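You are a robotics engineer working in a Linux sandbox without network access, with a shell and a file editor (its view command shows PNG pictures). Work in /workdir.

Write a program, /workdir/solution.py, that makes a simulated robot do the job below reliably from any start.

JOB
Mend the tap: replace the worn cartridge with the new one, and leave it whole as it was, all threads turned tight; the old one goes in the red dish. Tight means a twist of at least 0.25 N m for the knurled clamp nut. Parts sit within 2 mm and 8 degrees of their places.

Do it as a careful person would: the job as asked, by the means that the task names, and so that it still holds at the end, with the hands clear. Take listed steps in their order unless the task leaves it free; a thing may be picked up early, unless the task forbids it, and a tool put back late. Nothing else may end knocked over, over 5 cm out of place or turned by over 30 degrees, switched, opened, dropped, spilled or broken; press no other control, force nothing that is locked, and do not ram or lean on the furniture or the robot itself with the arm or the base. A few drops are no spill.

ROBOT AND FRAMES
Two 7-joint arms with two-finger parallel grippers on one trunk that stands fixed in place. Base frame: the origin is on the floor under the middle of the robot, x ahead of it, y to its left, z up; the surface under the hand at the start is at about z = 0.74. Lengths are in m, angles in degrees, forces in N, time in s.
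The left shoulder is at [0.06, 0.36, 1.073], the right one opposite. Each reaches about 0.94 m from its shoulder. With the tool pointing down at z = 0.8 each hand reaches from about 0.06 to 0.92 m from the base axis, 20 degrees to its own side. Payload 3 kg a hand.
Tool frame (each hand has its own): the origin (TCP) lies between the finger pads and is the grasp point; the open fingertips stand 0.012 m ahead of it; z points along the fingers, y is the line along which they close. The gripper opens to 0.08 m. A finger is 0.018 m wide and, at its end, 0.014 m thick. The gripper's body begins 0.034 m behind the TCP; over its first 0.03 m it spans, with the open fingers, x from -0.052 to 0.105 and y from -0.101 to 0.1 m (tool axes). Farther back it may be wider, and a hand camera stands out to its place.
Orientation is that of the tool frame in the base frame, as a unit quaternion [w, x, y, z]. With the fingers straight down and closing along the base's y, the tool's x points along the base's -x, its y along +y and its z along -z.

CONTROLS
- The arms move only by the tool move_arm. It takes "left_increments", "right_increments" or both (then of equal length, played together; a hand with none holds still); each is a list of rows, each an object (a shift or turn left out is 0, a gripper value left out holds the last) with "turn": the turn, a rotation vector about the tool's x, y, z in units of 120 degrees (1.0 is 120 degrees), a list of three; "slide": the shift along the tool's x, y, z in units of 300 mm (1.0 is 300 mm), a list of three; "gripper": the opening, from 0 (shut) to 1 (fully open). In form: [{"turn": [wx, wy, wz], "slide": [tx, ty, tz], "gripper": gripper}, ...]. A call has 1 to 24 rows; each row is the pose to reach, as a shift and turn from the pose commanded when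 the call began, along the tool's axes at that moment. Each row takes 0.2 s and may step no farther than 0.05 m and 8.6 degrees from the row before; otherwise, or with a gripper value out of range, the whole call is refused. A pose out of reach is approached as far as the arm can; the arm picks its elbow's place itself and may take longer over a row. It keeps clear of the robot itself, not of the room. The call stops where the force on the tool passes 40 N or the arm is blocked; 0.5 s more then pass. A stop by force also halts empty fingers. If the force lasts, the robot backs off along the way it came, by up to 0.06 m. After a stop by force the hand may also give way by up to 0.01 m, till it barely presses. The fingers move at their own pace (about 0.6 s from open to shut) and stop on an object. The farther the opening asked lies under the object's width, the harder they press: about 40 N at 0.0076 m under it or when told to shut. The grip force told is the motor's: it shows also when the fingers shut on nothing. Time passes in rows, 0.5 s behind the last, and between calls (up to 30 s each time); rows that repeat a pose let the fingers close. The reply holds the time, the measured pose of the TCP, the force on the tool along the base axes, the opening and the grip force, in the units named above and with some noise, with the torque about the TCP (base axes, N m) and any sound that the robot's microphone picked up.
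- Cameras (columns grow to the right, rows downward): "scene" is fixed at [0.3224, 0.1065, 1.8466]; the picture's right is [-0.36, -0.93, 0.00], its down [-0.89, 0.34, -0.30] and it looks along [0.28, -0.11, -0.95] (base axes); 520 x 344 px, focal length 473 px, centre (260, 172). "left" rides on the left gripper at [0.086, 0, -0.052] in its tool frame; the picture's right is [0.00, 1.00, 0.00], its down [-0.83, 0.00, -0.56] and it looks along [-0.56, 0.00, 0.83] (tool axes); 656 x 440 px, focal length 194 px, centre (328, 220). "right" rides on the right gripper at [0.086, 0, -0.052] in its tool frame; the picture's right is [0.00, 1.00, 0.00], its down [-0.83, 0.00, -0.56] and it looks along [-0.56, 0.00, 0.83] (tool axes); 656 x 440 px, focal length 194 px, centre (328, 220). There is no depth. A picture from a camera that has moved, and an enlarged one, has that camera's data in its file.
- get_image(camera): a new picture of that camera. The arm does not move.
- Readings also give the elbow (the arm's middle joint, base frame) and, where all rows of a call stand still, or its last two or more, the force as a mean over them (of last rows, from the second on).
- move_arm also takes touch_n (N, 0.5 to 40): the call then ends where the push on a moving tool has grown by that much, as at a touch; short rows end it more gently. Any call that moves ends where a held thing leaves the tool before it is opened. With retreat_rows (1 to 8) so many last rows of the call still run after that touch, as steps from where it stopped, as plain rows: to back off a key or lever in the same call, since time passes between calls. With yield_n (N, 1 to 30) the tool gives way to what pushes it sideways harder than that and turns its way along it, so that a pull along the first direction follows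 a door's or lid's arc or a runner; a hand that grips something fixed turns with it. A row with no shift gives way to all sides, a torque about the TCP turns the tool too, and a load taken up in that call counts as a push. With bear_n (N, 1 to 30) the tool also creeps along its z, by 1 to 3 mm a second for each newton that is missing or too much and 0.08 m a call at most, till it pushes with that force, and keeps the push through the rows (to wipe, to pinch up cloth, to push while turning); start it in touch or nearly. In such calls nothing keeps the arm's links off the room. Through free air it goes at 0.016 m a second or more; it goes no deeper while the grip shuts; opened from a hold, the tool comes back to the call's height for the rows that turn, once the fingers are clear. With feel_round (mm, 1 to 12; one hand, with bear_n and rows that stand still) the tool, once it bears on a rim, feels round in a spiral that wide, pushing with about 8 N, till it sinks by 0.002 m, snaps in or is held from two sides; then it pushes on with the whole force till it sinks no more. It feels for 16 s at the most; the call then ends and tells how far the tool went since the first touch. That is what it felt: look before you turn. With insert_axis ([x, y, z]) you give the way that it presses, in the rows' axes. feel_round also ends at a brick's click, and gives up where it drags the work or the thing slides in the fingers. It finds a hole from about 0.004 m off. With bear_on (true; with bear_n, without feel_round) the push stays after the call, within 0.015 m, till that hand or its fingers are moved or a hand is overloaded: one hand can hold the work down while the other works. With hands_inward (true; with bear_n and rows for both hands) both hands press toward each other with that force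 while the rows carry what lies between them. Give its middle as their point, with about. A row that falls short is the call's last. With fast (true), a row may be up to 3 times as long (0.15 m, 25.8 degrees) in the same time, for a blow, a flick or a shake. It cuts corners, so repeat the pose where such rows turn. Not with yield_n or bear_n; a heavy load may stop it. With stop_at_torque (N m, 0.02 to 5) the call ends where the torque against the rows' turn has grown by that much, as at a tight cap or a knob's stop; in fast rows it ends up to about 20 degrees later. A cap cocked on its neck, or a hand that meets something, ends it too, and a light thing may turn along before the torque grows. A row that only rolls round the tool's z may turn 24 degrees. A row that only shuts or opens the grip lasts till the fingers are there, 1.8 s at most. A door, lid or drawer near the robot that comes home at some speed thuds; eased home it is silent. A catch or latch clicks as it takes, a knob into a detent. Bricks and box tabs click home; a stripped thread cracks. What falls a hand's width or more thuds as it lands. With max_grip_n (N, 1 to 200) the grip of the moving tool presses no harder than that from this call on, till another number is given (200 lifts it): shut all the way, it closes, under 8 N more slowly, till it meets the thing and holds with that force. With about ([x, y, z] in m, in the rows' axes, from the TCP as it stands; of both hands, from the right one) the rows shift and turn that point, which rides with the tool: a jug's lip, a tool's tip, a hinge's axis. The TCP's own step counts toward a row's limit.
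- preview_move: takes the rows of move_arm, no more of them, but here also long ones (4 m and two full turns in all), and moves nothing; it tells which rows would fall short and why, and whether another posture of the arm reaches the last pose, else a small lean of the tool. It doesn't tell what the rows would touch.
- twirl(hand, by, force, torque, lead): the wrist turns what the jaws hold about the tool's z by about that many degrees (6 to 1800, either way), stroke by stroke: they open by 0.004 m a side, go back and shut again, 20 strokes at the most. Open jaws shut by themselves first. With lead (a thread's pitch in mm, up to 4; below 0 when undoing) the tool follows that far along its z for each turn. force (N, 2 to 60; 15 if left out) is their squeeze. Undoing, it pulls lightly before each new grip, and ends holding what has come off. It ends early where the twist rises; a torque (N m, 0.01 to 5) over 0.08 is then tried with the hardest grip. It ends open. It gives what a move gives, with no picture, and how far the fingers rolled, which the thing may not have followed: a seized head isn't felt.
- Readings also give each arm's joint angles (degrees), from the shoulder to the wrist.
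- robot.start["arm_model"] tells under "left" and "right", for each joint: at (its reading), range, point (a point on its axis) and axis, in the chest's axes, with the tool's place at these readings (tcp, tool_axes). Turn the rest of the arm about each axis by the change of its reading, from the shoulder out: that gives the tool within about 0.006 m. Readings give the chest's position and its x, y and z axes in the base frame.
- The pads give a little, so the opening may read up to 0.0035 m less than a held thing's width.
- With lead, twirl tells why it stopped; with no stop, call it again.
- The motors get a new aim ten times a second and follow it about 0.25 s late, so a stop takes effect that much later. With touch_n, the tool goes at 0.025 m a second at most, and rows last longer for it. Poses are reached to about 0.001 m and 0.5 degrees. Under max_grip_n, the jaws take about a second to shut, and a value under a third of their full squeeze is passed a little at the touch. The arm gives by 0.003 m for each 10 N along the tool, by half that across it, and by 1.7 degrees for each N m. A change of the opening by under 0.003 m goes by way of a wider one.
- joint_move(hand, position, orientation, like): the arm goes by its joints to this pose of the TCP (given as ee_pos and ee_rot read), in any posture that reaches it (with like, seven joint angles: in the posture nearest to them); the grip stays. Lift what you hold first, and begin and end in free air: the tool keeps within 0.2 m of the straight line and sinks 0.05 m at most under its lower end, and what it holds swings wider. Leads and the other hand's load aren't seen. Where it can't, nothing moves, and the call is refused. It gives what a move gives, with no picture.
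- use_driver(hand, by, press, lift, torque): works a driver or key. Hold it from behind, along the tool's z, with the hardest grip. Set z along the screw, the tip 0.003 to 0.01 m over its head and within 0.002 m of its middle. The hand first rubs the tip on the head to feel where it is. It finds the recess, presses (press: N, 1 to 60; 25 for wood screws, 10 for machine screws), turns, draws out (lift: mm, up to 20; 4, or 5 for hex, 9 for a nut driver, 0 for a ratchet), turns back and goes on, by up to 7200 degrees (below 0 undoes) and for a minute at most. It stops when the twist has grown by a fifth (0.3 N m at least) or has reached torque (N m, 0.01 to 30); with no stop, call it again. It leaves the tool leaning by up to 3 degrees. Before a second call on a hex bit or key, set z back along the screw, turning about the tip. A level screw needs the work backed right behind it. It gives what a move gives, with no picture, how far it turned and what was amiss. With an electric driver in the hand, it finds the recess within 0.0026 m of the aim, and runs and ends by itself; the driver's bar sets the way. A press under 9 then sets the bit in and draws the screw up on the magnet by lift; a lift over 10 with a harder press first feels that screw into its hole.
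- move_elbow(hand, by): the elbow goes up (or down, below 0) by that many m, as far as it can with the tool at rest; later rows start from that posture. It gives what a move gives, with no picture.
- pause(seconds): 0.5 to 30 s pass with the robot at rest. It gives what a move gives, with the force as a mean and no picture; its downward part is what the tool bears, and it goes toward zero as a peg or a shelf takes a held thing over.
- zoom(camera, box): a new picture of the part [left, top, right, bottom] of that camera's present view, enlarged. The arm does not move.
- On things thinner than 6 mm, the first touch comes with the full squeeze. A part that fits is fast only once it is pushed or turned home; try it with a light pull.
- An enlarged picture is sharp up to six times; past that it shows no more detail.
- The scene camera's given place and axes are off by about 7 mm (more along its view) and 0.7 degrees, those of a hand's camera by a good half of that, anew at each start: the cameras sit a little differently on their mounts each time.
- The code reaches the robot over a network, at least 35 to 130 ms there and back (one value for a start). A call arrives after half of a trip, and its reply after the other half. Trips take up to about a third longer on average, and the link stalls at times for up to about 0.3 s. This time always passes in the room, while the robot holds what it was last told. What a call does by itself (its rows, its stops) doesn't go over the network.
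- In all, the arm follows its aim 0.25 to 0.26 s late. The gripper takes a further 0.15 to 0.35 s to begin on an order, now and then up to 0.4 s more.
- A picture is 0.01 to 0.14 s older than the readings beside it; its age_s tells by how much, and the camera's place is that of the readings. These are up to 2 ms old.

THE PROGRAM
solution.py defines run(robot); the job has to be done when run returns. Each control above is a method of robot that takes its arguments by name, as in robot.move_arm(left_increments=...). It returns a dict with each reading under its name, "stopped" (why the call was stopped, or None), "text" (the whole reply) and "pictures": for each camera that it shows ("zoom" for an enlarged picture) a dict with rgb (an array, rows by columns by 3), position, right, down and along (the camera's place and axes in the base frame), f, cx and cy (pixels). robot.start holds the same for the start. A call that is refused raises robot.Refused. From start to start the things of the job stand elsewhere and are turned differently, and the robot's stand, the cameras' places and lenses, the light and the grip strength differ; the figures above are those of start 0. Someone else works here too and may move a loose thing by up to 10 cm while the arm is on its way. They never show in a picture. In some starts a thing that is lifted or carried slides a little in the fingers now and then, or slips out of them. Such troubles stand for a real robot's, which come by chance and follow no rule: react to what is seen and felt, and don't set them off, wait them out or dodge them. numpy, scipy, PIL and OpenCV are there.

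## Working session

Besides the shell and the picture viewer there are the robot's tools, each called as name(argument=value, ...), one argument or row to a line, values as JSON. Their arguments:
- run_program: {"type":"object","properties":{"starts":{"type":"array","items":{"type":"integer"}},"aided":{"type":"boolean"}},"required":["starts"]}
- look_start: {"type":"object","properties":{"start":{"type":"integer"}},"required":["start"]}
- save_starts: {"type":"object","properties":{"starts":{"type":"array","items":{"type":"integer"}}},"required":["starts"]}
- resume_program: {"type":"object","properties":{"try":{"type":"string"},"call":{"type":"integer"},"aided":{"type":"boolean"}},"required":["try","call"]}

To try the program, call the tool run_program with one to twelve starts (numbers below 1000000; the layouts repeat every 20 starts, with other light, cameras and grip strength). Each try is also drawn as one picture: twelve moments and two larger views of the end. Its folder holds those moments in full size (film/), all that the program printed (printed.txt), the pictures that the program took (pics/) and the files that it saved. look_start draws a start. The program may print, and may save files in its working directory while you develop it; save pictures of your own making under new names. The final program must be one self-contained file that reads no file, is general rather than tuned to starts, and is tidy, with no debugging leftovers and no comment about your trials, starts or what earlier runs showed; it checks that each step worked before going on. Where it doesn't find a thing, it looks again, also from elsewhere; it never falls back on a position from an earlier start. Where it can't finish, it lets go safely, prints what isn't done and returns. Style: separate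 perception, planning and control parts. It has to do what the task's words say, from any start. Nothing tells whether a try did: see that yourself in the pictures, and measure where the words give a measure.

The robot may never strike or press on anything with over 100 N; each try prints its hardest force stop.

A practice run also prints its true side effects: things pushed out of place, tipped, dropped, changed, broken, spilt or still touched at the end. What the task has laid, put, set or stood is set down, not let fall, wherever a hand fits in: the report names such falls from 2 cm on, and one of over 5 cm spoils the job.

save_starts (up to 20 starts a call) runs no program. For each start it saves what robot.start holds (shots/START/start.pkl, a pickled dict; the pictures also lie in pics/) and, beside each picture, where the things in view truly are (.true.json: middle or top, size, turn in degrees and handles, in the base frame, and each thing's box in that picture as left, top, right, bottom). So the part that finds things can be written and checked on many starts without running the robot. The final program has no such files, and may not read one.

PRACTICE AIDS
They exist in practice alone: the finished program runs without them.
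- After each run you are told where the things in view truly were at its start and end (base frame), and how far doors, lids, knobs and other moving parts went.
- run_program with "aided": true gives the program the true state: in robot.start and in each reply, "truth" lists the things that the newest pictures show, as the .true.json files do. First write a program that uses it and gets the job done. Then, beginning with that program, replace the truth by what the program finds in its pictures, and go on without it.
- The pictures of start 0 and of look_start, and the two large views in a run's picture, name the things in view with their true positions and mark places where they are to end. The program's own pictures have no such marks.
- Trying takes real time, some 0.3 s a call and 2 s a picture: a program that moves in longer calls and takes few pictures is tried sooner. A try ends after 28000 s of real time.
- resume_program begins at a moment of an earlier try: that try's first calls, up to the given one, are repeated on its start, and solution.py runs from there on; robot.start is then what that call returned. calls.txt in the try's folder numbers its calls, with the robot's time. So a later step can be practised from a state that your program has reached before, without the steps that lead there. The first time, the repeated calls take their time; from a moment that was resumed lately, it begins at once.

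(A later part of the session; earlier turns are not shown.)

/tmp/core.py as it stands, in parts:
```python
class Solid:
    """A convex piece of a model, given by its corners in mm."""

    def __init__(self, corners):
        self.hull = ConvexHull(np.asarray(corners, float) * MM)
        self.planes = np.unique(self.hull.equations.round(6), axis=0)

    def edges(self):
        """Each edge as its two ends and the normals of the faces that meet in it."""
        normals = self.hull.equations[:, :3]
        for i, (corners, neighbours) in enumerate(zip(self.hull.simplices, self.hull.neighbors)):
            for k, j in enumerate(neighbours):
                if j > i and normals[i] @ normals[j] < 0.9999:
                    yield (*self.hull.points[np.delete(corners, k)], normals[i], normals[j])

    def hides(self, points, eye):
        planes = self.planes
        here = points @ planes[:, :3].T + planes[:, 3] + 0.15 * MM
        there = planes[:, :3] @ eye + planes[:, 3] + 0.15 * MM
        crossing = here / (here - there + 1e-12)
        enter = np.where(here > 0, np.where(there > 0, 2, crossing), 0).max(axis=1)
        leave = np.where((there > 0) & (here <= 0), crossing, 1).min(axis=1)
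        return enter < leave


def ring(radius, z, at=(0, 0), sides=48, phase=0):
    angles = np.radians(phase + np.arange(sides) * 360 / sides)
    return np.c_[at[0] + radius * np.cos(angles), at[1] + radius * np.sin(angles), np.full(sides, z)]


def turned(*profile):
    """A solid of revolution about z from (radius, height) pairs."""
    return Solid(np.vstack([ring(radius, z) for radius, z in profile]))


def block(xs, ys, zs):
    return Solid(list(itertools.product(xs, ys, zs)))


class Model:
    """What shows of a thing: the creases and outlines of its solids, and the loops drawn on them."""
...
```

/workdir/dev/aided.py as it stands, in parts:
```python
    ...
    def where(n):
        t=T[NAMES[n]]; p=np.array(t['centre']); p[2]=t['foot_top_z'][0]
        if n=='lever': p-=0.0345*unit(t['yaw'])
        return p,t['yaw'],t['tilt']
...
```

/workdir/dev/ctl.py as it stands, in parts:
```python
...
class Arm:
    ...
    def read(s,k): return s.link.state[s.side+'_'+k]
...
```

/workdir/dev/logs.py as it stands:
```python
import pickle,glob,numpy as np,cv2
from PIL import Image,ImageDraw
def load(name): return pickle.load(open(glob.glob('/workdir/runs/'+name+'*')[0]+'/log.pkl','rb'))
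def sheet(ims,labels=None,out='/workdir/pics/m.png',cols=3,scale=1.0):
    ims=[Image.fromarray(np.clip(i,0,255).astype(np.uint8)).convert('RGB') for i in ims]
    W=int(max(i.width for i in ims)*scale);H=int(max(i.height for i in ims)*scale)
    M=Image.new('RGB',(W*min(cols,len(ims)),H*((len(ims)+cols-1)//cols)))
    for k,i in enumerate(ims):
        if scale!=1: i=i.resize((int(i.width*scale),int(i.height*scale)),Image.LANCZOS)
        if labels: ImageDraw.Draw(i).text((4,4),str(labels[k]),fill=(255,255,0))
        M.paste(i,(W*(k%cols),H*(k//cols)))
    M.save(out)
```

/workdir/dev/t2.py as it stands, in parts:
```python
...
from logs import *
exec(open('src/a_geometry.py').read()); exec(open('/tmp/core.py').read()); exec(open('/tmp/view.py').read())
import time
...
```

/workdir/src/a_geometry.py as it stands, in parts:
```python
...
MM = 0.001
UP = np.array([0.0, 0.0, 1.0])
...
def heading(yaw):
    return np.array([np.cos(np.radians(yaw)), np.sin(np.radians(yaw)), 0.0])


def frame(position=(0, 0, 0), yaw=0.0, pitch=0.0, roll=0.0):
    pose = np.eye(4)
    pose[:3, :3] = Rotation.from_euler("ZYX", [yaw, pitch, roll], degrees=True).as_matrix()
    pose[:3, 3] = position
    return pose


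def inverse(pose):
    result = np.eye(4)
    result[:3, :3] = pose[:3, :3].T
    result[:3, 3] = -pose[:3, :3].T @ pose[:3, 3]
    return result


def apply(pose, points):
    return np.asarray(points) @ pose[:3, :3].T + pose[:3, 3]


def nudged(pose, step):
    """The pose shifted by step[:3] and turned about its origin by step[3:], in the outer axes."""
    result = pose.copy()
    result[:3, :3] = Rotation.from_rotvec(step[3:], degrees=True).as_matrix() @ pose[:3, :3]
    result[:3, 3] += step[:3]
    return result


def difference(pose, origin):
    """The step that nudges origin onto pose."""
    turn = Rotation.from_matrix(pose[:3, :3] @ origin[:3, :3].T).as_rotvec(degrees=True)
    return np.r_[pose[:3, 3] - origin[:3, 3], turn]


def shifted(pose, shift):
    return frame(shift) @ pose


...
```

View /workdir/pics/m.png

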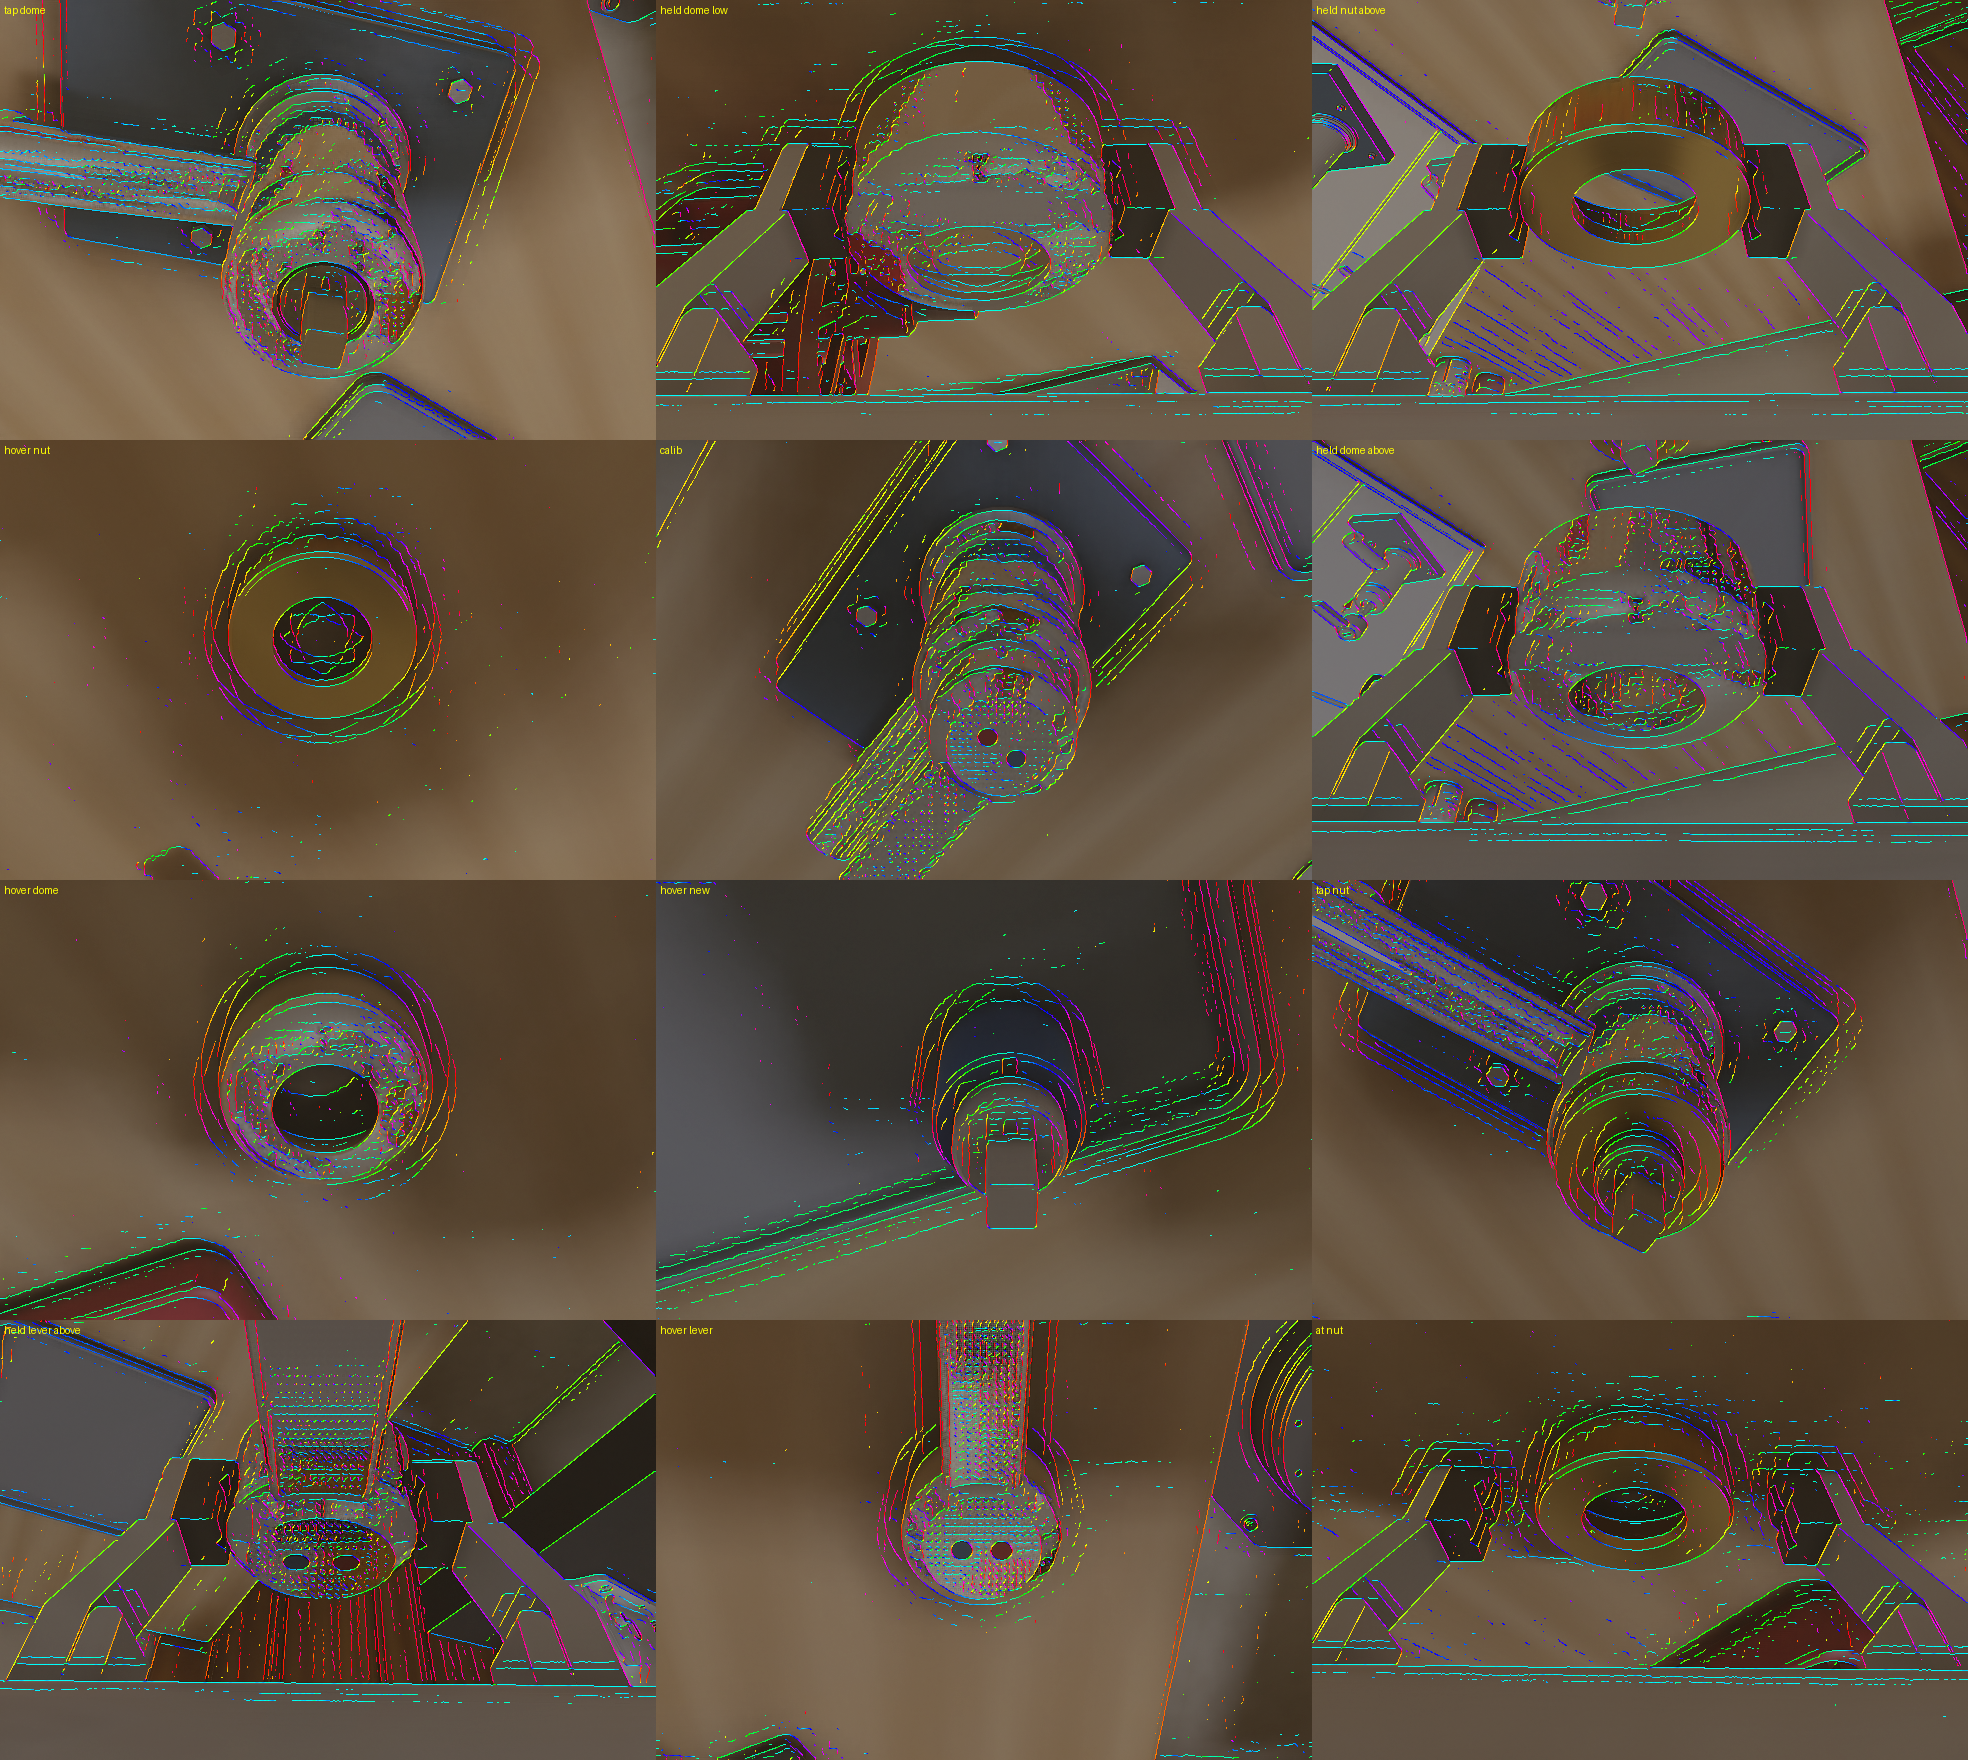

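```bash
cd /workdir; cat > /tmp/view.py <<'E'
class View:
    """A picture with its camera's pose, and the oriented edges found in it."""

    DIRECTIONS = 12

    def __init__(self, picture, correction=np.eye(4), screens=()):
        self.rgb = np.asarray(picture["rgb"], np.float32)
        self.f, self.centre = picture["f"], np.array([picture["cx"], picture["cy"]]) - 0.5
        self.size = np.array(self.rgb.shape[1::-1])
        self.given = frame(picture["position"])
        axes = np.array([picture["right"], picture["down"], picture["along"]]).T
        self.given[:3, :3] = Rotation.from_matrix(axes).as_matrix()
        self.pose = self.given @ correction
        self.screens = list(screens)
        self._edges, self._maps = None, {}

    @property
    def eye(self):
        return self.pose[:3, 3]

    def project(self, points):
        local = apply(inverse(self.pose), points)
        return self.centre + self.f * local[..., :2] / np.maximum(local[..., 2:], 1e-3)

    def inside(self, pixels, border=3):
        return ((pixels > border) & (pixels < self.size - 1 - border)).all(axis=-1)

    def screened(self, points, others=()):
        hidden = np.zeros(len(points), bool)
        for model, pose in [*self.screens, *others]:
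            back = inverse(pose)
            hidden |= model.hides(apply(back, points), apply(back, self.eye))
        return hidden

    def pixels_per_metre(self, point):
        return self.f / max(apply(inverse(self.pose), point)[2], 0.02)

    @property
    def edges(self):
        """The picture's sharp edges: a search tree of their places, their normals' angles, their weights."""
        if self._edges is None:
            image = cv2.GaussianBlur(np.sqrt(self.rgb + 10), (0, 0), 1.0)
            image += image - image.mean(axis=2, keepdims=True)
            gx, gy = (cv2.Sobel(image, -1, *order, scale=1 / 8) for order in ((1, 0), (0, 1)))
            xx, xy, yy = ((a * b).sum(axis=2) for a, b in ((gx, gx), (gx, gy), (gy, gy)))
            angle = 0.5 * np.arctan2(cv2.GaussianBlur(2 * xy, (0, 0), 1.2), cv2.GaussianBlur(xx - yy, (0, 0), 1.2))
            c, s = np.cos(angle), np.sin(angle)
            strength = np.sqrt(np.maximum(xx * c * c + 2 * xy * c * s + yy * s * s, 0))
            v, u = np.indices(angle.shape, np.float32)
            far, before, after, beyond = (
                cv2.remap(strength, u + k * c, v + k * s, cv2.INTER_LINEAR, borderMode=cv2.BORDER_REPLICATE)
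                for k in (-3, -1, 1, 3))
            sharpness = strength - np.minimum(far, beyond)
            peak = (strength >= before) & (strength > after) & (sharpness > max(0.04, 1.5 * np.median(strength)))
            offset = 0.5 * (after - before)[peak] / (2 * strength - before - after)[peak]
            places = np.c_[u[peak] + offset * c[peak], v[peak] + offset * s[peak]]
            self._edges = cKDTree(places), angle[peak], 1 / (1 + (0.17 / sharpness[peak]) ** 2)
        return self._edges

    def evidence(self, pixels, angles, slack):
        """How much more edge there is at these pixels in these directions than in others, within slack pixels."""
        if slack not in self._maps:
            tree, normals, weights = self.edges
            u, v = np.clip(tree.data.round().astype(int), 0, self.size - 1).T
            maps = np.zeros((self.DIRECTIONS, self.size[1] + 2, self.size[0] + 2), np.float32)
            disc = cv2.getStructuringElement(cv2.MORPH_ELLIPSE, (2 * slack + 1,) * 2)
            for k, layer in enumerate(maps):
                layer[v + 1, u + 1] = weights * np.cos(normals - k * np.pi / self.DIRECTIONS) ** 16
                layer[:] = cv2.GaussianBlur(cv2.dilate(layer, disc), (0, 0), 0.3 + 0.5 * slack)
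            maps -= maps.mean(axis=0)
            maps[:, [0, -1]] = maps[:, :, [0, -1]] = 0
            self._maps[slack] = maps
        u, v = np.moveaxis(np.clip(pixels + 1.5, 0, self.size + 1).astype(int), -1, 0)
        direction = np.round(angles * self.DIRECTIONS / np.pi).astype(int) % self.DIRECTIONS
        return self._maps[slack][direction, v, u]


class Outline:
    """The edges of a model that a view would show if the model stood at this pose."""

    def __init__(self, view, model, pose, others=()):
        chosen = model.visible(apply(inverse(pose), view.eye))
        points = apply(pose, model.points[chosen])
        keep = view.inside(view.project(points)) & ~view.screened(points, others)
        chosen, points = chosen[keep], points[keep]
        self.view, self.local, self.pixels = view, model.points[chosen], view.project(points)
        ahead = points + model.tangents[chosen] @ pose[:3, :3].T * model.lengths[chosen, None]
        along = view.project(ahead) - self.pixels
        self.weights = np.linalg.norm(along, axis=1) * model.weights[chosen]
        self.angles = np.arctan2(along[:, 0], -along[:, 1])
        self.normals = np.c_[np.cos(self.angles), np.sin(self.angles)]

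    def support(self, pixels=None, slack=1):
        found = self.view.evidence(self.pixels if pixels is None else pixels, self.angles, slack)
        return found @ self.weights

    def match(self, spread):
        """Pair each point with the like-directed edges about spread pixels round it."""
        tree, angles, weights = self.view.edges
        _, near = tree.query(self.pixels, k=min(int(6 + 6 * spread), tree.n))
        gaps = tree.data[near] - self.pixels[:, None]
        pull = weights[near] * np.cos(angles[near] - self.angles[:, None]) ** 16
        pull *= np.exp(-0.5 * (gaps ** 2).sum(axis=2) / spread ** 2)
        share = pull ** 2 + 1e-12
        self.targets = self.pixels + (gaps * share[..., None]).sum(axis=1) / share.sum(axis=1)[:, None]
        self.trust = np.sqrt(pull.max(axis=1) * self.weights / 12) / spread

    def errors(self, pose):
        return ((self.view.project(apply(pose, self.local)) - self.targets) * self.normals).sum(axis=1) * self.trust


@dataclass
class Sighting:
    pose: np.ndarray
    score: float


def score(views, model, pose, others=()):
    outlines = [Outline(view, model, pose, others) for view in views]
    return sum(o.support() for o in outlines) / (sum(o.weights.sum() for o in outlines) + 40)


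def refine(views, model, guess, freedom, others=(), spreads=(3, 2, 1.5, 1, 1), anchor=None):
    """Draw the model onto the edges nearby; freedom tells how far it may shift and turn from the anchor."""
    pose, freedom = guess, np.asarray(freedom, float)
    anchor = guess if anchor is None else anchor
    free = np.flatnonzero(freedom)
    steps = np.diag(freedom)[free]
    for spread in spreads:
        outlines = [o for o in (Outline(view, model, pose, others) for view in views) if len(o.pixels)]
        if not outlines:
            break
        for outline in outlines:
            outline.match(spread)

        def errors(trial):
            return np.concatenate([*(o.errors(trial) for o in outlines), difference(trial, anchor)[free] / freedom[free]])

        now = errors(pose)
        slopes = np.array([(errors(nudged(pose, step * 0.01)) - now) / 0.01 for step in steps]).T
        pose = nudged(pose, np.linalg.lstsq(slopes, -now, rcond=None)[0] @ steps)
    return Sighting(pose, score(views, model, pose, others))


def scan(views, model, guesses, reach, others=(), slack=3, keep=4):
    """Slide each guess over a grid within reach (x, y, z); the best few distinct poses."""
    found = []
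    for guess in guesses:
        step = 1.2 * slack / max(view.pixels_per_metre(guess[:3, 3]) for view in views)
        axes = [np.arange(-int(r / step), int(r / step) + 1) * step for r in reach]
        shifts = np.stack(np.meshgrid(*axes, indexing="ij"), axis=-1)
        total, length = np.zeros(shifts.shape[:3]), 40
        for view in views:
            outline = Outline(view, model, guess, others).thinned(160)
            total += outline.support(view.project(apply(guess, outline.local) + shifts[..., None, :]), slack)
            length += outline.weights.sum()
        peaks = total >= ndimage.maximum_filter(total, 3)
        found += [(value / length, guess, shift) for value, shift in zip(total[peaks], shifts[peaks])]
    found.sort(key=lambda entry: -entry[0])
    return [shifted(guess, shift) for _, guess, shift in found[:keep]]


def locate(views, model, guesses, reach, freedom, others=(), slack=3, keep=4):
    poses = scan(views, model, guesses, reach, others, slack, keep)
    return max((refine(views, model, pose, freedom, others) for pose in poses), key=lambda seen: seen.score)
E
python - <<'E'
s=open('/tmp/view.py').read()
s=s.replace('''    def support(self''','''    def thinned(self, count):
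        """Keep so many points, evenly spread by weight."""
        if len(self.weights) > count:
            running = np.cumsum(self.weights)
            chosen = np.searchsorted(running, (np.arange(count) + 0.5) * running[-1] / count)
            self.local, self.pixels, self.angles = self.local[chosen], self.pixels[chosen], self.angles[chosen]
            self.weights = np.full(count, running[-1] / count)
        return self

    def support(self''')
open('/tmp/view.py','w').write(s)
s=open('/tmp/core.py').read()
s=s[:s.index('class Solid')]+'''class Solid:
    """A convex piece of a model, given by its corners in mm; weight tells how much its edges count."""

    def __init__(self, corners, weight=1.0):
        self.hull, self.weight = ConvexHull(np.asarray(corners, float) * MM), weight
        self.planes = np.unique(self.hull.equations.round(6), axis=0)

    def edges(self):
        """Each edge as its two ends, the normals of the faces that meet in it, and its weight."""
        normals = self.hull.equations[:, :3]
        for i, (corners, neighbours) in enumerate(zip(self.hull.simplices, self.hull.neighbors)):
            for k, j in enumerate(neighbours):
                if j > i and normals[i] @ normals[j] < 0.9999:
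                    yield (*self.hull.points[np.delete(corners, k)], normals[i], normals[j], self.weight)

    def hides(self, points, eye):
        planes = self.planes
        here = points @ planes[:, :3].T + planes[:, 3] + 0.15 * MM
        there = planes[:, :3] @ eye + planes[:, 3] + 0.15 * MM
        crossing = here / (here - there + 1e-12)
        enter = np.where(here > 0, np.where(there > 0, 2, crossing), 0).max(axis=1)
        leave = np.where((there > 0) & (here <= 0), crossing, 1).min(axis=1)
        return enter < leave


class Loop:
    """A closed line on a level face that looks up (side 1) or down: a mark or the rim of a hole."""

    def __init__(self, corners, side=1, weight=1.0):
        self.corners, self.normal, self.weight = np.asarray(corners, float) * MM, side * UP, weight

    def edges(self):
        for a, b in zip(self.corners, np.roll(self.corners, 1, axis=0)):
            yield a, b, self.normal, self.normal, self.weight


def ring(radius, z, at=(0, 0), sides=48, phase=0):
    angles = np.radians(phase + np.arange(sides) * 360 / sides)
    return np.c_[at[0] + radius * np.cos(angles), at[1] + radius * np.sin(angles), np.full(sides, z)]


def turned(*profile, weight=1.0, **form):
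    """A solid about the z axis from (radius, height) pairs."""
    return Solid(np.vstack([ring(radius, z, **form) for radius, z in profile]), weight)


def block(xs, ys, zs, weight=1.0):
    return Solid(list(itertools.product(xs, ys, zs)), weight)


class Model:
    """What shows of a thing: the creases and outlines of its solids, and the loops on them."""

    def __init__(self, *pieces, spacing=1.5 * MM):
        self.pieces = pieces
        self.solids = [piece for piece in pieces if isinstance(piece, Solid)]
        self.corners = np.vstack([solid.hull.points for solid in self.solids])
        rows = [np.zeros((0, 15))]
        for a, b, one, other, weight in (edge for piece in pieces if piece.weight for edge in piece.edges()):
            length = np.linalg.norm(b - a)
            count = max(1, round(length / spacing))
            sharp = not 0.86 < one @ other < 0.99995
            rest = np.r_[(b - a) / length, one, other, sharp, length / count, weight]
            rows.append(np.c_[a + np.outer((np.arange(count) + 0.5) / count, b - a), np.tile(rest, (count, 1))])
        rows = np.vstack(rows)
        self.points, self.tangents, self.one, self.other = np.split(rows[:, :12], 4, axis=1)
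        self.sharp, self.lengths, self.weights = rows[:, 12] > 0, rows[:, 13], rows[:, 14]

    def hides(self, points, eye):
        return np.any([solid.hides(points, eye) for solid in self.solids], axis=0)

    def visible(self, eye):
        """The indices of the edge points that are seen from the eye."""
        rays = eye - self.points
        one, other = (self.one * rays).sum(axis=1) > 0, (self.other * rays).sum(axis=1) > 0
        chosen = np.flatnonzero(np.where(self.sharp, one | other, one != other))
        return chosen[~self.hides(self.points[chosen], eye)]
'''
open('/tmp/core.py','w').write(s)
E
cat > dev/base.py <<'E'
import sys,time; sys.path.insert(0,'/workdir/dev')
from logs import *
np.set_printoptions(precision=3,suppress=True,linewidth=170)
exec(open('/workdir/src/a_geometry.py').read()); exec(open('/tmp/core.py').read()); exec(open('/tmp/view.py').read())
RUNS=['024_start1','024_start2']+[f'026_start{i}' for i in range(3,9)]
def draw(view,items,k=1,crop=None):
    im=cv2.resize(view.rgb,None,fx=k,fy=k,interpolation=cv2.INTER_CUBIC).clip(0,255).astype(np.uint8)
    for it in items:
        o=Outline(view,*it)
        for p in o.pixels: 
            q=((p+0.5)*k-0.5).round().astype(int); im[q[1],q[0]]=(0,255,0)
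            if k>1 or 1: im[q[1]:q[1]+2,q[0]:q[0]+2]=(0,255,0)
    return im
def true_tap(e):
    t=e['truth']['mixer tap']; ax=np.array(t['centre'])-0.0275*heading(t['yaw']); ax[2]=0.74
    return frame(ax,t['yaw'])
E
cat > dev/t3.py <<'E'
exec(open('/workdir/dev/base.py').read())
def tapmodel():
    plate=block((-65,105),(-55,55),(0,12))
    bolts=[turned((4.5,12),(4.5,15),at=(x,y),sides=6,phase=30,weight=4) for x in(-46,46) for y in(-41,41)]
    return Model(plate,*bolts,turned((35,12),(35,16)),turned((28,12),(28,132),weight=0),turned((21,130),(21,170),weight=0),block((0,125),(-13,13),(58,100),0),block((0,95),(-12,12),(155,171),0))
M=tapmodel(); ims=[]
for run in ('026_start5','026_start7'):
  L=load(run)
  for e in [e for e in L if e['tag']=='calib']+[e for e in L if e['tag']=='tap nut'][:1]:
    v=View(e['pic']); t0=time.time(); T=true_tap(e)
    s=locate([v],M,[T@frame(yaw=a) for a in(-3,0,3)],(0.012,0.012,0),[.01,.01,.005,0,0,3])
    print(s.score,difference(s.pose,T)*[1000,1000,1000,1,1,1],time.time()-t0); ims.append(draw(v,[(M,s.pose)]))
sheet(ims)
E
python dev/t3.py
```

```text
0.5344762252171701 [-2.348 -0.509 -0.101  0.     0.     0.254] 0.21217083930969238
0.5352622084948774 [-0.814 -1.211  0.788  0.     0.     0.258] 0.1806640625
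0.3642086655804746 [ 1.208  4.007 -1.287  0.     0.    -0.753] 0.1882176399230957
0.4016192476209364 [-0.679  4.895 -1.758  0.     0.     0.183] 0.16069412231445312
0.48208549975001236 [0.157 3.901 0.789 0.    0.    0.277] 0.16037988662719727
0.36731790548977483 [ 1.247  0.173  0.119  0.     0.    -0.659] 0.175278902053833
0.48793506774429984 [ 0.214 -2.449 -4.218  0.     0.    -0.876] 0.16659259796142578
0.5021905501472828 [-0.913 -0.004 -4.871  0.     0.    -1.071] 0.15554261207580566
0.3743434816204436 [-1.983  7.463 -5.718  0.     0.    -0.434] 0.17534470558166504
0.36289424694561073 [-3.202  0.753 -2.251  0.     0.    -0.64 ] 0.1625378131866455
0.4710558070351348 [-3.445  4.344 -3.742  0.     0.    -0.911] 0.15599989891052246
0.3968202394988734 [ 0.404  1.351 -1.506  0.     0.    -1.545] 0.1669301986694336
```

View /workdir/pics/m.png

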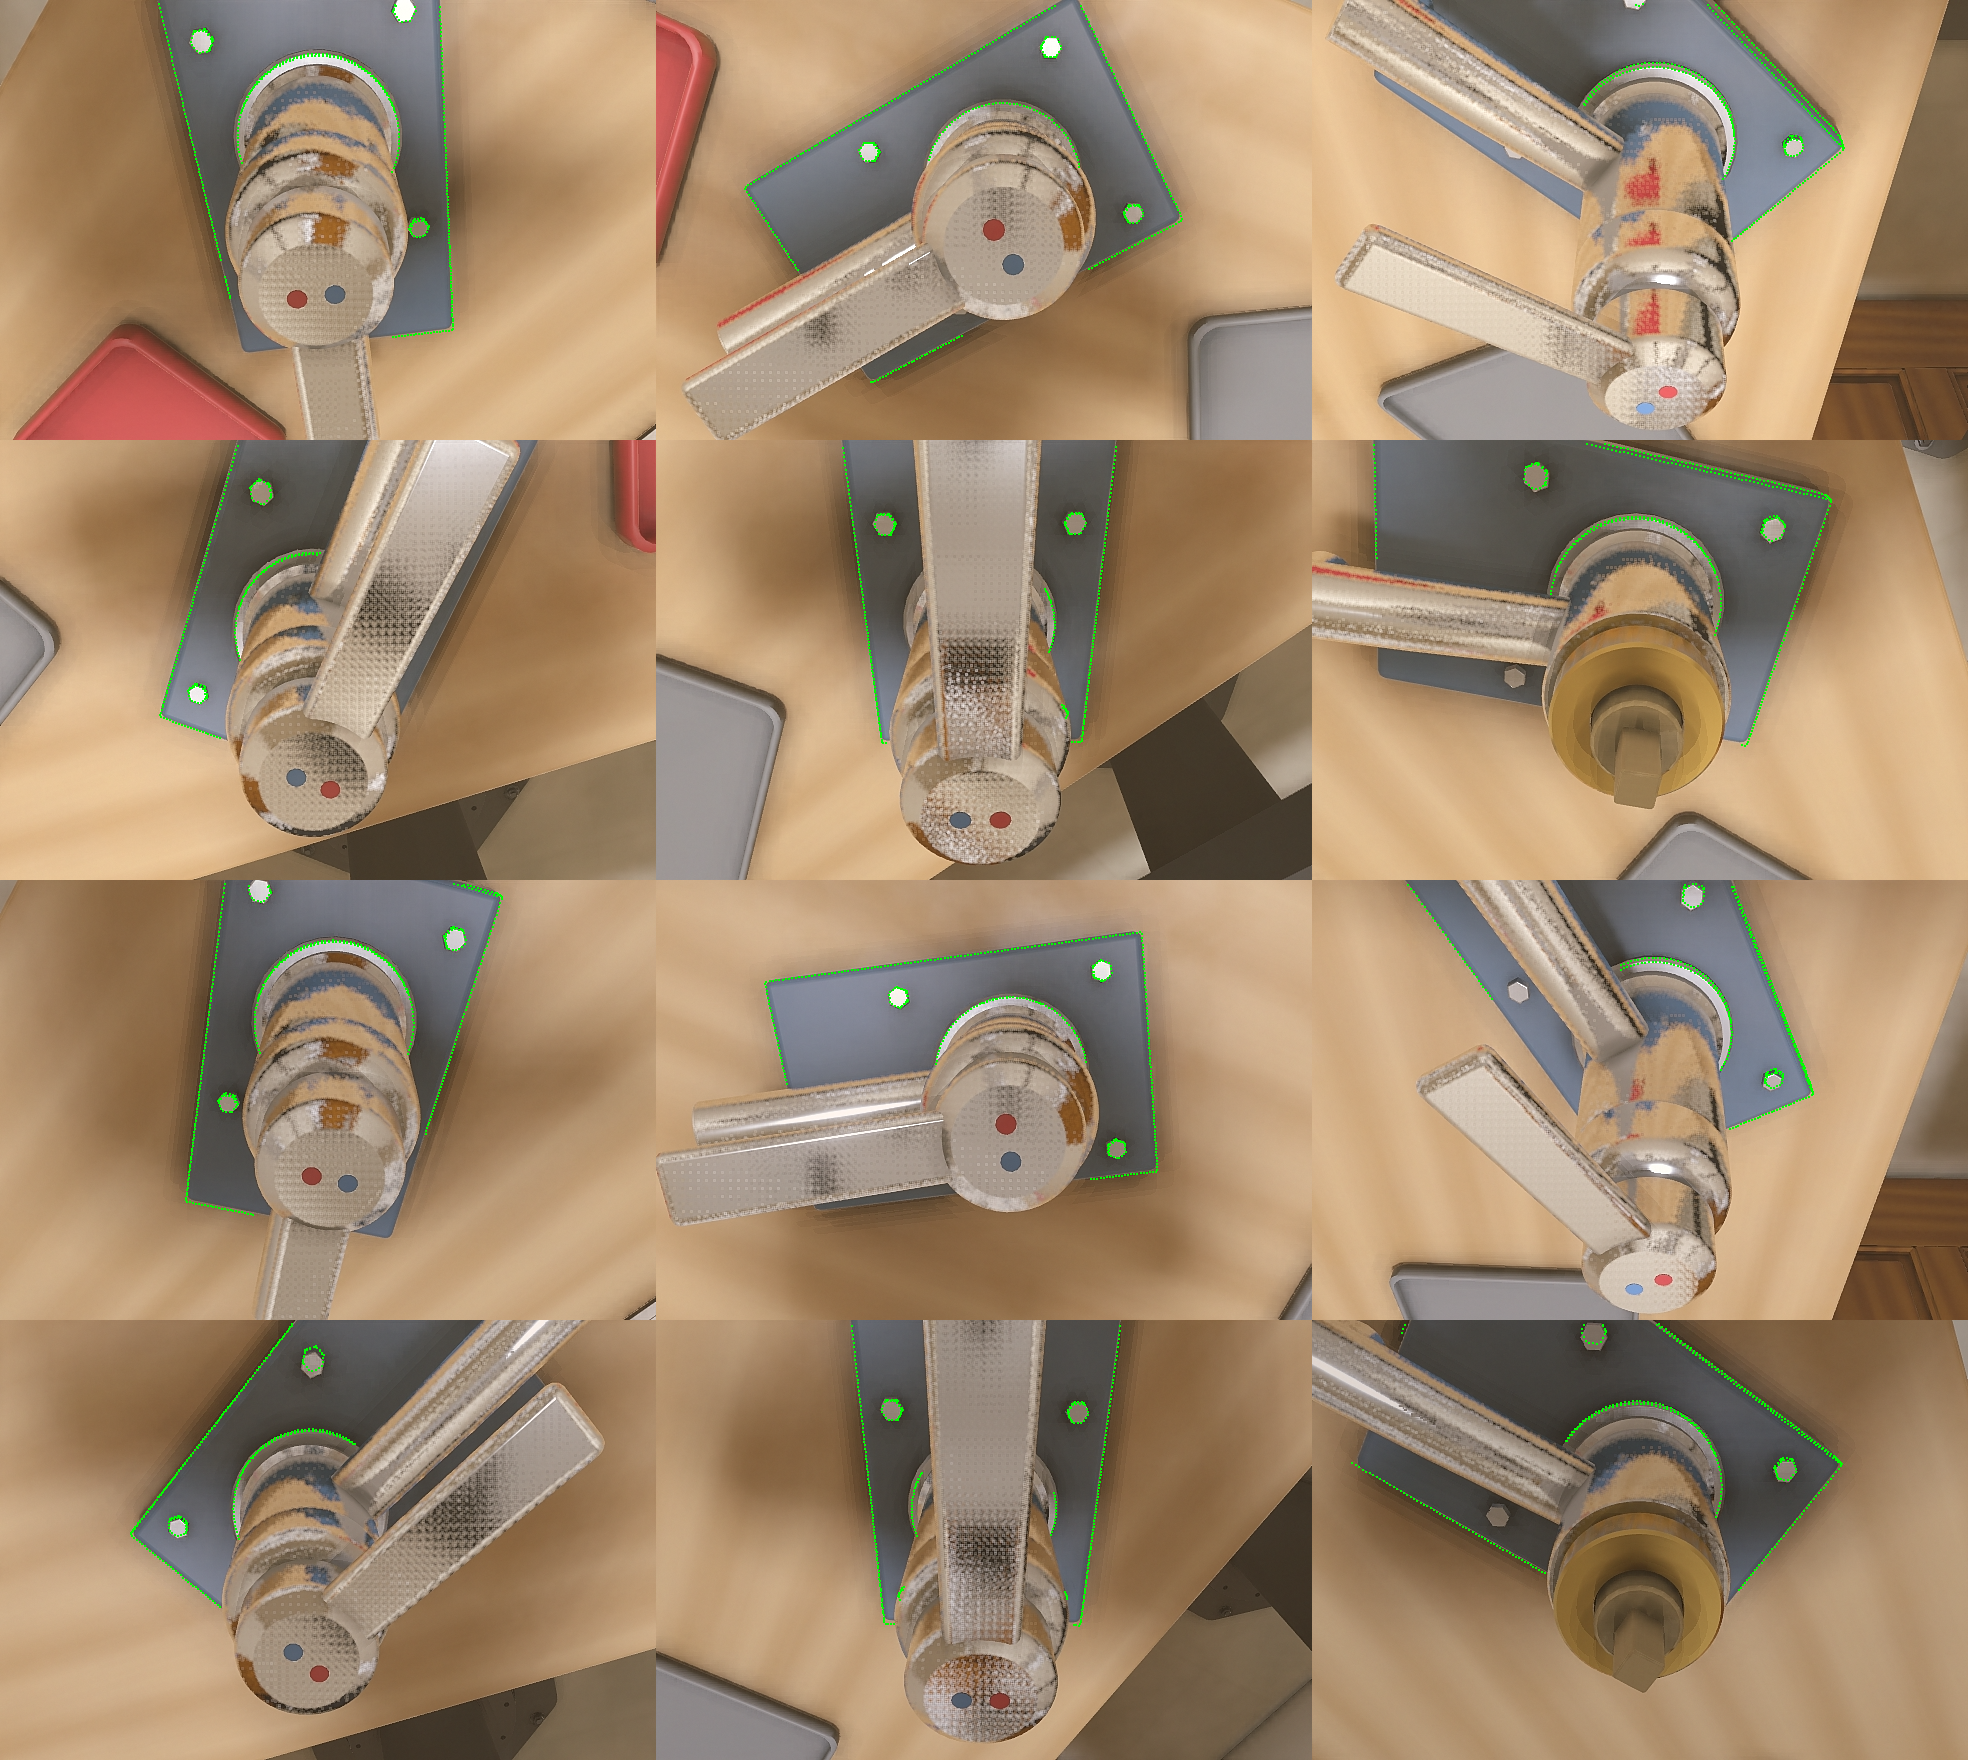

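```bash
cd /workdir; cat > dev/t4.py <<'E'
exec(open('/workdir/dev/base.py').read())
def tapmodel():
    plate=block((-65,105),(-55,55),(0,12))
    bolts=[turned((4.5,12),(4.5,15),at=(x,y),sides=6,phase=30,weight=4) for x in(-46,46) for y in(-41,41)]
    return Model(plate,*bolts,turned((35,12),(35,16)),turned((28,12),(28,132),weight=0),turned((21,130),(21,170),weight=0),block((0,125),(-13,13),(58,100),0),block((0,95),(-12,12),(155,171),0))
M=tapmodel()
BOLT=Model(Loop(ring(4.5,0,sides=6,phase=30)),block((0,.1),(0,.1),(-5,-4.9),0),spacing=.0005)
DOT=Model(Loop(ring(2.5,0)),block((0,.1),(0,.1),(-5,-4.9),0),spacing=.0005)
obs=[]; ims=[]; T0=[]
for r,run in enumerate(RUNS):
  L=load(run); C=[e for e in L if e['tag']=='calib']+[e for e in L if e['tag']=='tap lever'][:1]; T0.append(true_tap(C[0]))
  for e in C:
    v=View(e['pic']); T=T0[-1]
    s=locate([v],M,[T@frame(yaw=a) for a in(-3,0,3)],(0.012,0.012,0),[.01,.01,.005,0,0,3]); items=[]
    for k,(p,m) in enumerate([((x,y,15),BOLT) for x in(-46,46) for y in(-41,41)]+[((0,y,170),DOT) for y in(-4.6,4.6)]):
        g=s.pose@frame(np.array(p)*MM); P=g[None,:3,3]
        if not v.inside(v.project(P),16).all() or (m is BOLT and v.screened(apply(g,ring(6,1,sides=8)*MM),[(M,s.pose)]).any()): continue
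        b=locate([v],m,[g],(0.004,0.004,0),[.002,.002,0,0,0,0],slack=2,keep=6)
        if b.score>0.3: obs.append((r,v.given,v.f,v.centre,k,v.project(b.pose[:3,3]))); items.append((m,b.pose))
    ims.append(draw(v,items))
sheet(ims[::4])
pickle.dump((obs,T0),open('/tmp/obs.pkl','wb')); print(len(obs))
E
python dev/t4.py
cat > dev/t5.py <<'E'
exec(open('/workdir/dev/base.py').read())
obs,T0=pickle.load(open('/tmp/obs.pkl','rb'))
def res(x):
    bx,by,bz,dx,dy,dz,bx2,k1=x[:8]; P=np.array([(a,b,bz) for a in(-bx,bx2) for b in(-by,by)]+[(dx,-dy,dz),(dx,dy,dz)])*MM
    q=x[8:].reshape(-1,10); out=[]
    TT=[nudged(T0[r],[q[r,6]*MM,q[r,7]*MM,0,0,0,q[r,8]]) for r in range(8)]; CC=[nudged(np.eye(4),np.r_[q[r,:3]*MM,q[r,3:6]]) for r in range(8)]
    for r,G,f,c,k,uv in obs:
        l=apply(inverse(G@CC[r])@TT[r],P[k]); n=l[:2]/l[2]; out.append(c+f*n*(1+q[r,9]*FREEF/100+k1*FREEF*(n@n)/100)-uv)
    return np.r_[np.ravel(out),q[:,9]*.01,k1*.01,(bx-bx2)*100]
for FREEF in (0,1):
    x0=np.r_[46,41,15,0,4.6,170,46,0,np.zeros(80)]
    s=least_squares(res,x0,loss='cauchy',f_scale=0.5)
    print(s.x[:8]); print(s.x[8:].reshape(-1,10)); e=np.linalg.norm(res(s.x)[:2*len(obs)].reshape(-1,2),axis=1); print(np.percentile(e,[50,75,90,97]))
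    if FREEF==0: pickle.dump({RUNS[r]:(nudged(np.eye(4),np.r_[q[:3]*MM,q[3:6]]),nudged(T0[r],[q[6]*MM,q[7]*MM,0,0,0,q[8]])) for r,q in enumerate(s.x[8:].reshape(-1,10))},open('/workdir/dev/cal.pkl','wb'))
E
python dev/t5.py
```

```text
68
[ 44.966  40.188  23.143  -0.232   4.673 175.037  44.966  -0.   ]
[[ 5.459  3.177  0.606  0.143 -0.902  2.917 -0.235 -1.584 -2.592 -0.   ]
 [-0.623  6.352 -3.219  1.54  -0.058  0.502  1.23  -0.461 -0.433  0.   ]
 [-0.905  5.123  5.2    0.726  0.114 -0.582  1.178  0.977  0.446 -0.   ]
 [ 2.675  5.349 -0.995  0.685 -0.414  0.607  0.316  1.801 -0.025 -0.   ]
 [ 1.068  5.858 -1.265  0.682  0.368 -0.33  -1.019  1.733  0.58  -0.   ]
 [ 4.419  2.426  3.275  1.154 -1.954  2.885 -2.206 -2.498 -1.374 -0.   ]
 [ 1.966  1.751 -7.575 -0.054 -0.3   -0.093 -1.506  0.119 -0.97  -0.   ]
 [ 0.539  6.525 -0.253  2.154 -2.287 -0.711 -3.246 -3.373  7.051  0.   ]]
[ 0.281  4.814 20.207 26.59 ]
[ 44.841  39.915  22.826   0.042   4.972 161.974  44.841  -0.196]
[[  5.014   1.636   3.883  -0.06   -0.983   3.3    -0.002  -2.17   -2.963  -0.352]
 [  0.803  -1.486  -5.326   0.132  -0.35    0.409   1.368  -0.814  -0.513   0.817]
 [ -1.349  -0.857   7.08   -0.289   0.009  -0.151   1.198   0.514   0.306  -0.353]
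 [  3.076  -0.355   2.239  -0.066  -0.437   0.664  -0.124   2.012  -0.328   0.038]
 [  0.524   1.233   1.339  -0.084   0.448  -0.264  -0.862   1.751   0.683  -0.595]
 [  2.021   1.043  -4.845   0.417  -0.491   0.699  -0.904  -0.919  -0.942   1.618]
 [  1.567   0.344  -5.065  -0.288  -0.118  -0.457  -1.682   0.338  -0.539  -0.473]
 [-11.358 -32.425   4.264  -8.463   2.961   0.59    0.735   1.854  -6.048 -10.093]]
[ 0.141  0.264 28.17  34.724]
```

```bash
cd /workdir; sed -i 's/if b.score>0.3:/if b.score>0.2:/; s/b=locate(\[v\],m,\[g\],(0.004,0.004,0)/b=locate([v],m,[g],(0.003,0.003,0) if m is BOLT else (0.004,0.004,0)/' dev/t4.py; python - <<'E'
s=open('/workdir/dev/t4.py').read()
s=s.replace("        b=locate(","""        if m is DOT:
            u0=v.project(P)[0]; vv,uu=np.indices(v.rgb.shape[:2]); R,G,B=np.moveaxis(v.rgb,2,0)+1
            mk=((R/G>1.55)&(G/B<1.35) if k==4 else (B/R>1.1))&(np.hypot(uu-u0[0],vv-u0[1])<32)
            lab,n=ndimage.label(ndimage.binary_opening(mk,iterations=2))
            if not n: continue
            c=np.array(ndimage.center_of_mass(lab==1+np.argmax(np.bincount(lab.ravel())[1:])))[::-1]
            d=v.pose[:3,:3]@np.r_[(c-v.centre)/v.f,1]; g[:3,3]=v.eye+d*(g[2,3]-v.eye[2])/d[2]
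            b=refine([v],m,g,[.002,.002,0,0,0,0])
        else: b=locate(""")
open('/workdir/dev/t4.py','w').write(s)
E
python dev/t4.py; sed -i "s/s=least_squares(res,x0,loss='cauchy',f_scale=0.5)/s=least_squares(res,least_squares(res,x0,loss='soft_l1',f_scale=1).x,loss='cauchy',f_scale=0.5)/" dev/t5.py; python dev/t5.py
```

```text
149
[ 44.948  40.012  22.646   0.031   4.993 161.839  44.948   0.   ]
[[ 6.305 -0.261  2.494 -0.054 -0.483  0.453 -1.838 -1.66  -0.061 -0.   ]
 [ 0.389 -1.888 -3.799  0.048 -0.189  0.104  1.4   -0.83  -0.144 -0.   ]
 [-1.559 -0.773  5.886 -0.266  0.062 -0.185  1.19   0.449  0.344 -0.   ]
 [ 2.577 -0.252  2.236 -0.064 -0.138  0.146 -0.081  2.296 -0.108 -0.   ]
 [ 0.465  1.542 -0.934 -0.048  0.421 -0.153 -0.775  1.73   0.571  0.   ]
 [ 1.217  0.203 -4.628 -0.032 -0.215  0.19  -0.426 -0.86  -0.363  0.   ]
 [ 1.618  0.389 -7.011 -0.294 -0.19  -0.218 -1.705  0.22  -0.794  0.   ]
 [-6.017  1.553 -8.013 -0.049  0.683 -0.416 -1.334 -0.22   0.247  0.   ]]
[0.327 0.505 0.86  1.659]
[ 44.996  40.057  22.583   0.045   4.997 161.835  44.996   0.041]
[[ 6.248 -0.64   5.066 -0.156 -0.475  0.498 -1.843 -1.625 -0.141 -1.184]
 [ 1.505 -1.337 -8.784  0.152 -0.52   0.535  1.298 -0.975 -0.689  1.823]
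 [-1.528 -0.887  6.316 -0.308  0.05  -0.167  1.202  0.461  0.319 -0.316]
 [ 2.576 -0.371  2.766 -0.104 -0.138  0.148 -0.078  2.311 -0.114 -0.338]
 [ 0.45   1.399 -0.066 -0.091  0.43  -0.165 -0.785  1.744  0.588 -0.462]
 [ 1.231 -0.097 -3.156 -0.11  -0.216  0.195 -0.466 -0.832 -0.367 -0.728]
 [ 1.579  0.329 -7.367 -0.314 -0.174 -0.25  -1.719  0.237 -0.752  0.054]
 [-6.021  1.483 -7.928 -0.074  0.683 -0.415 -1.325 -0.21   0.246 -0.146]]
[0.318 0.557 0.959 1.455]
```

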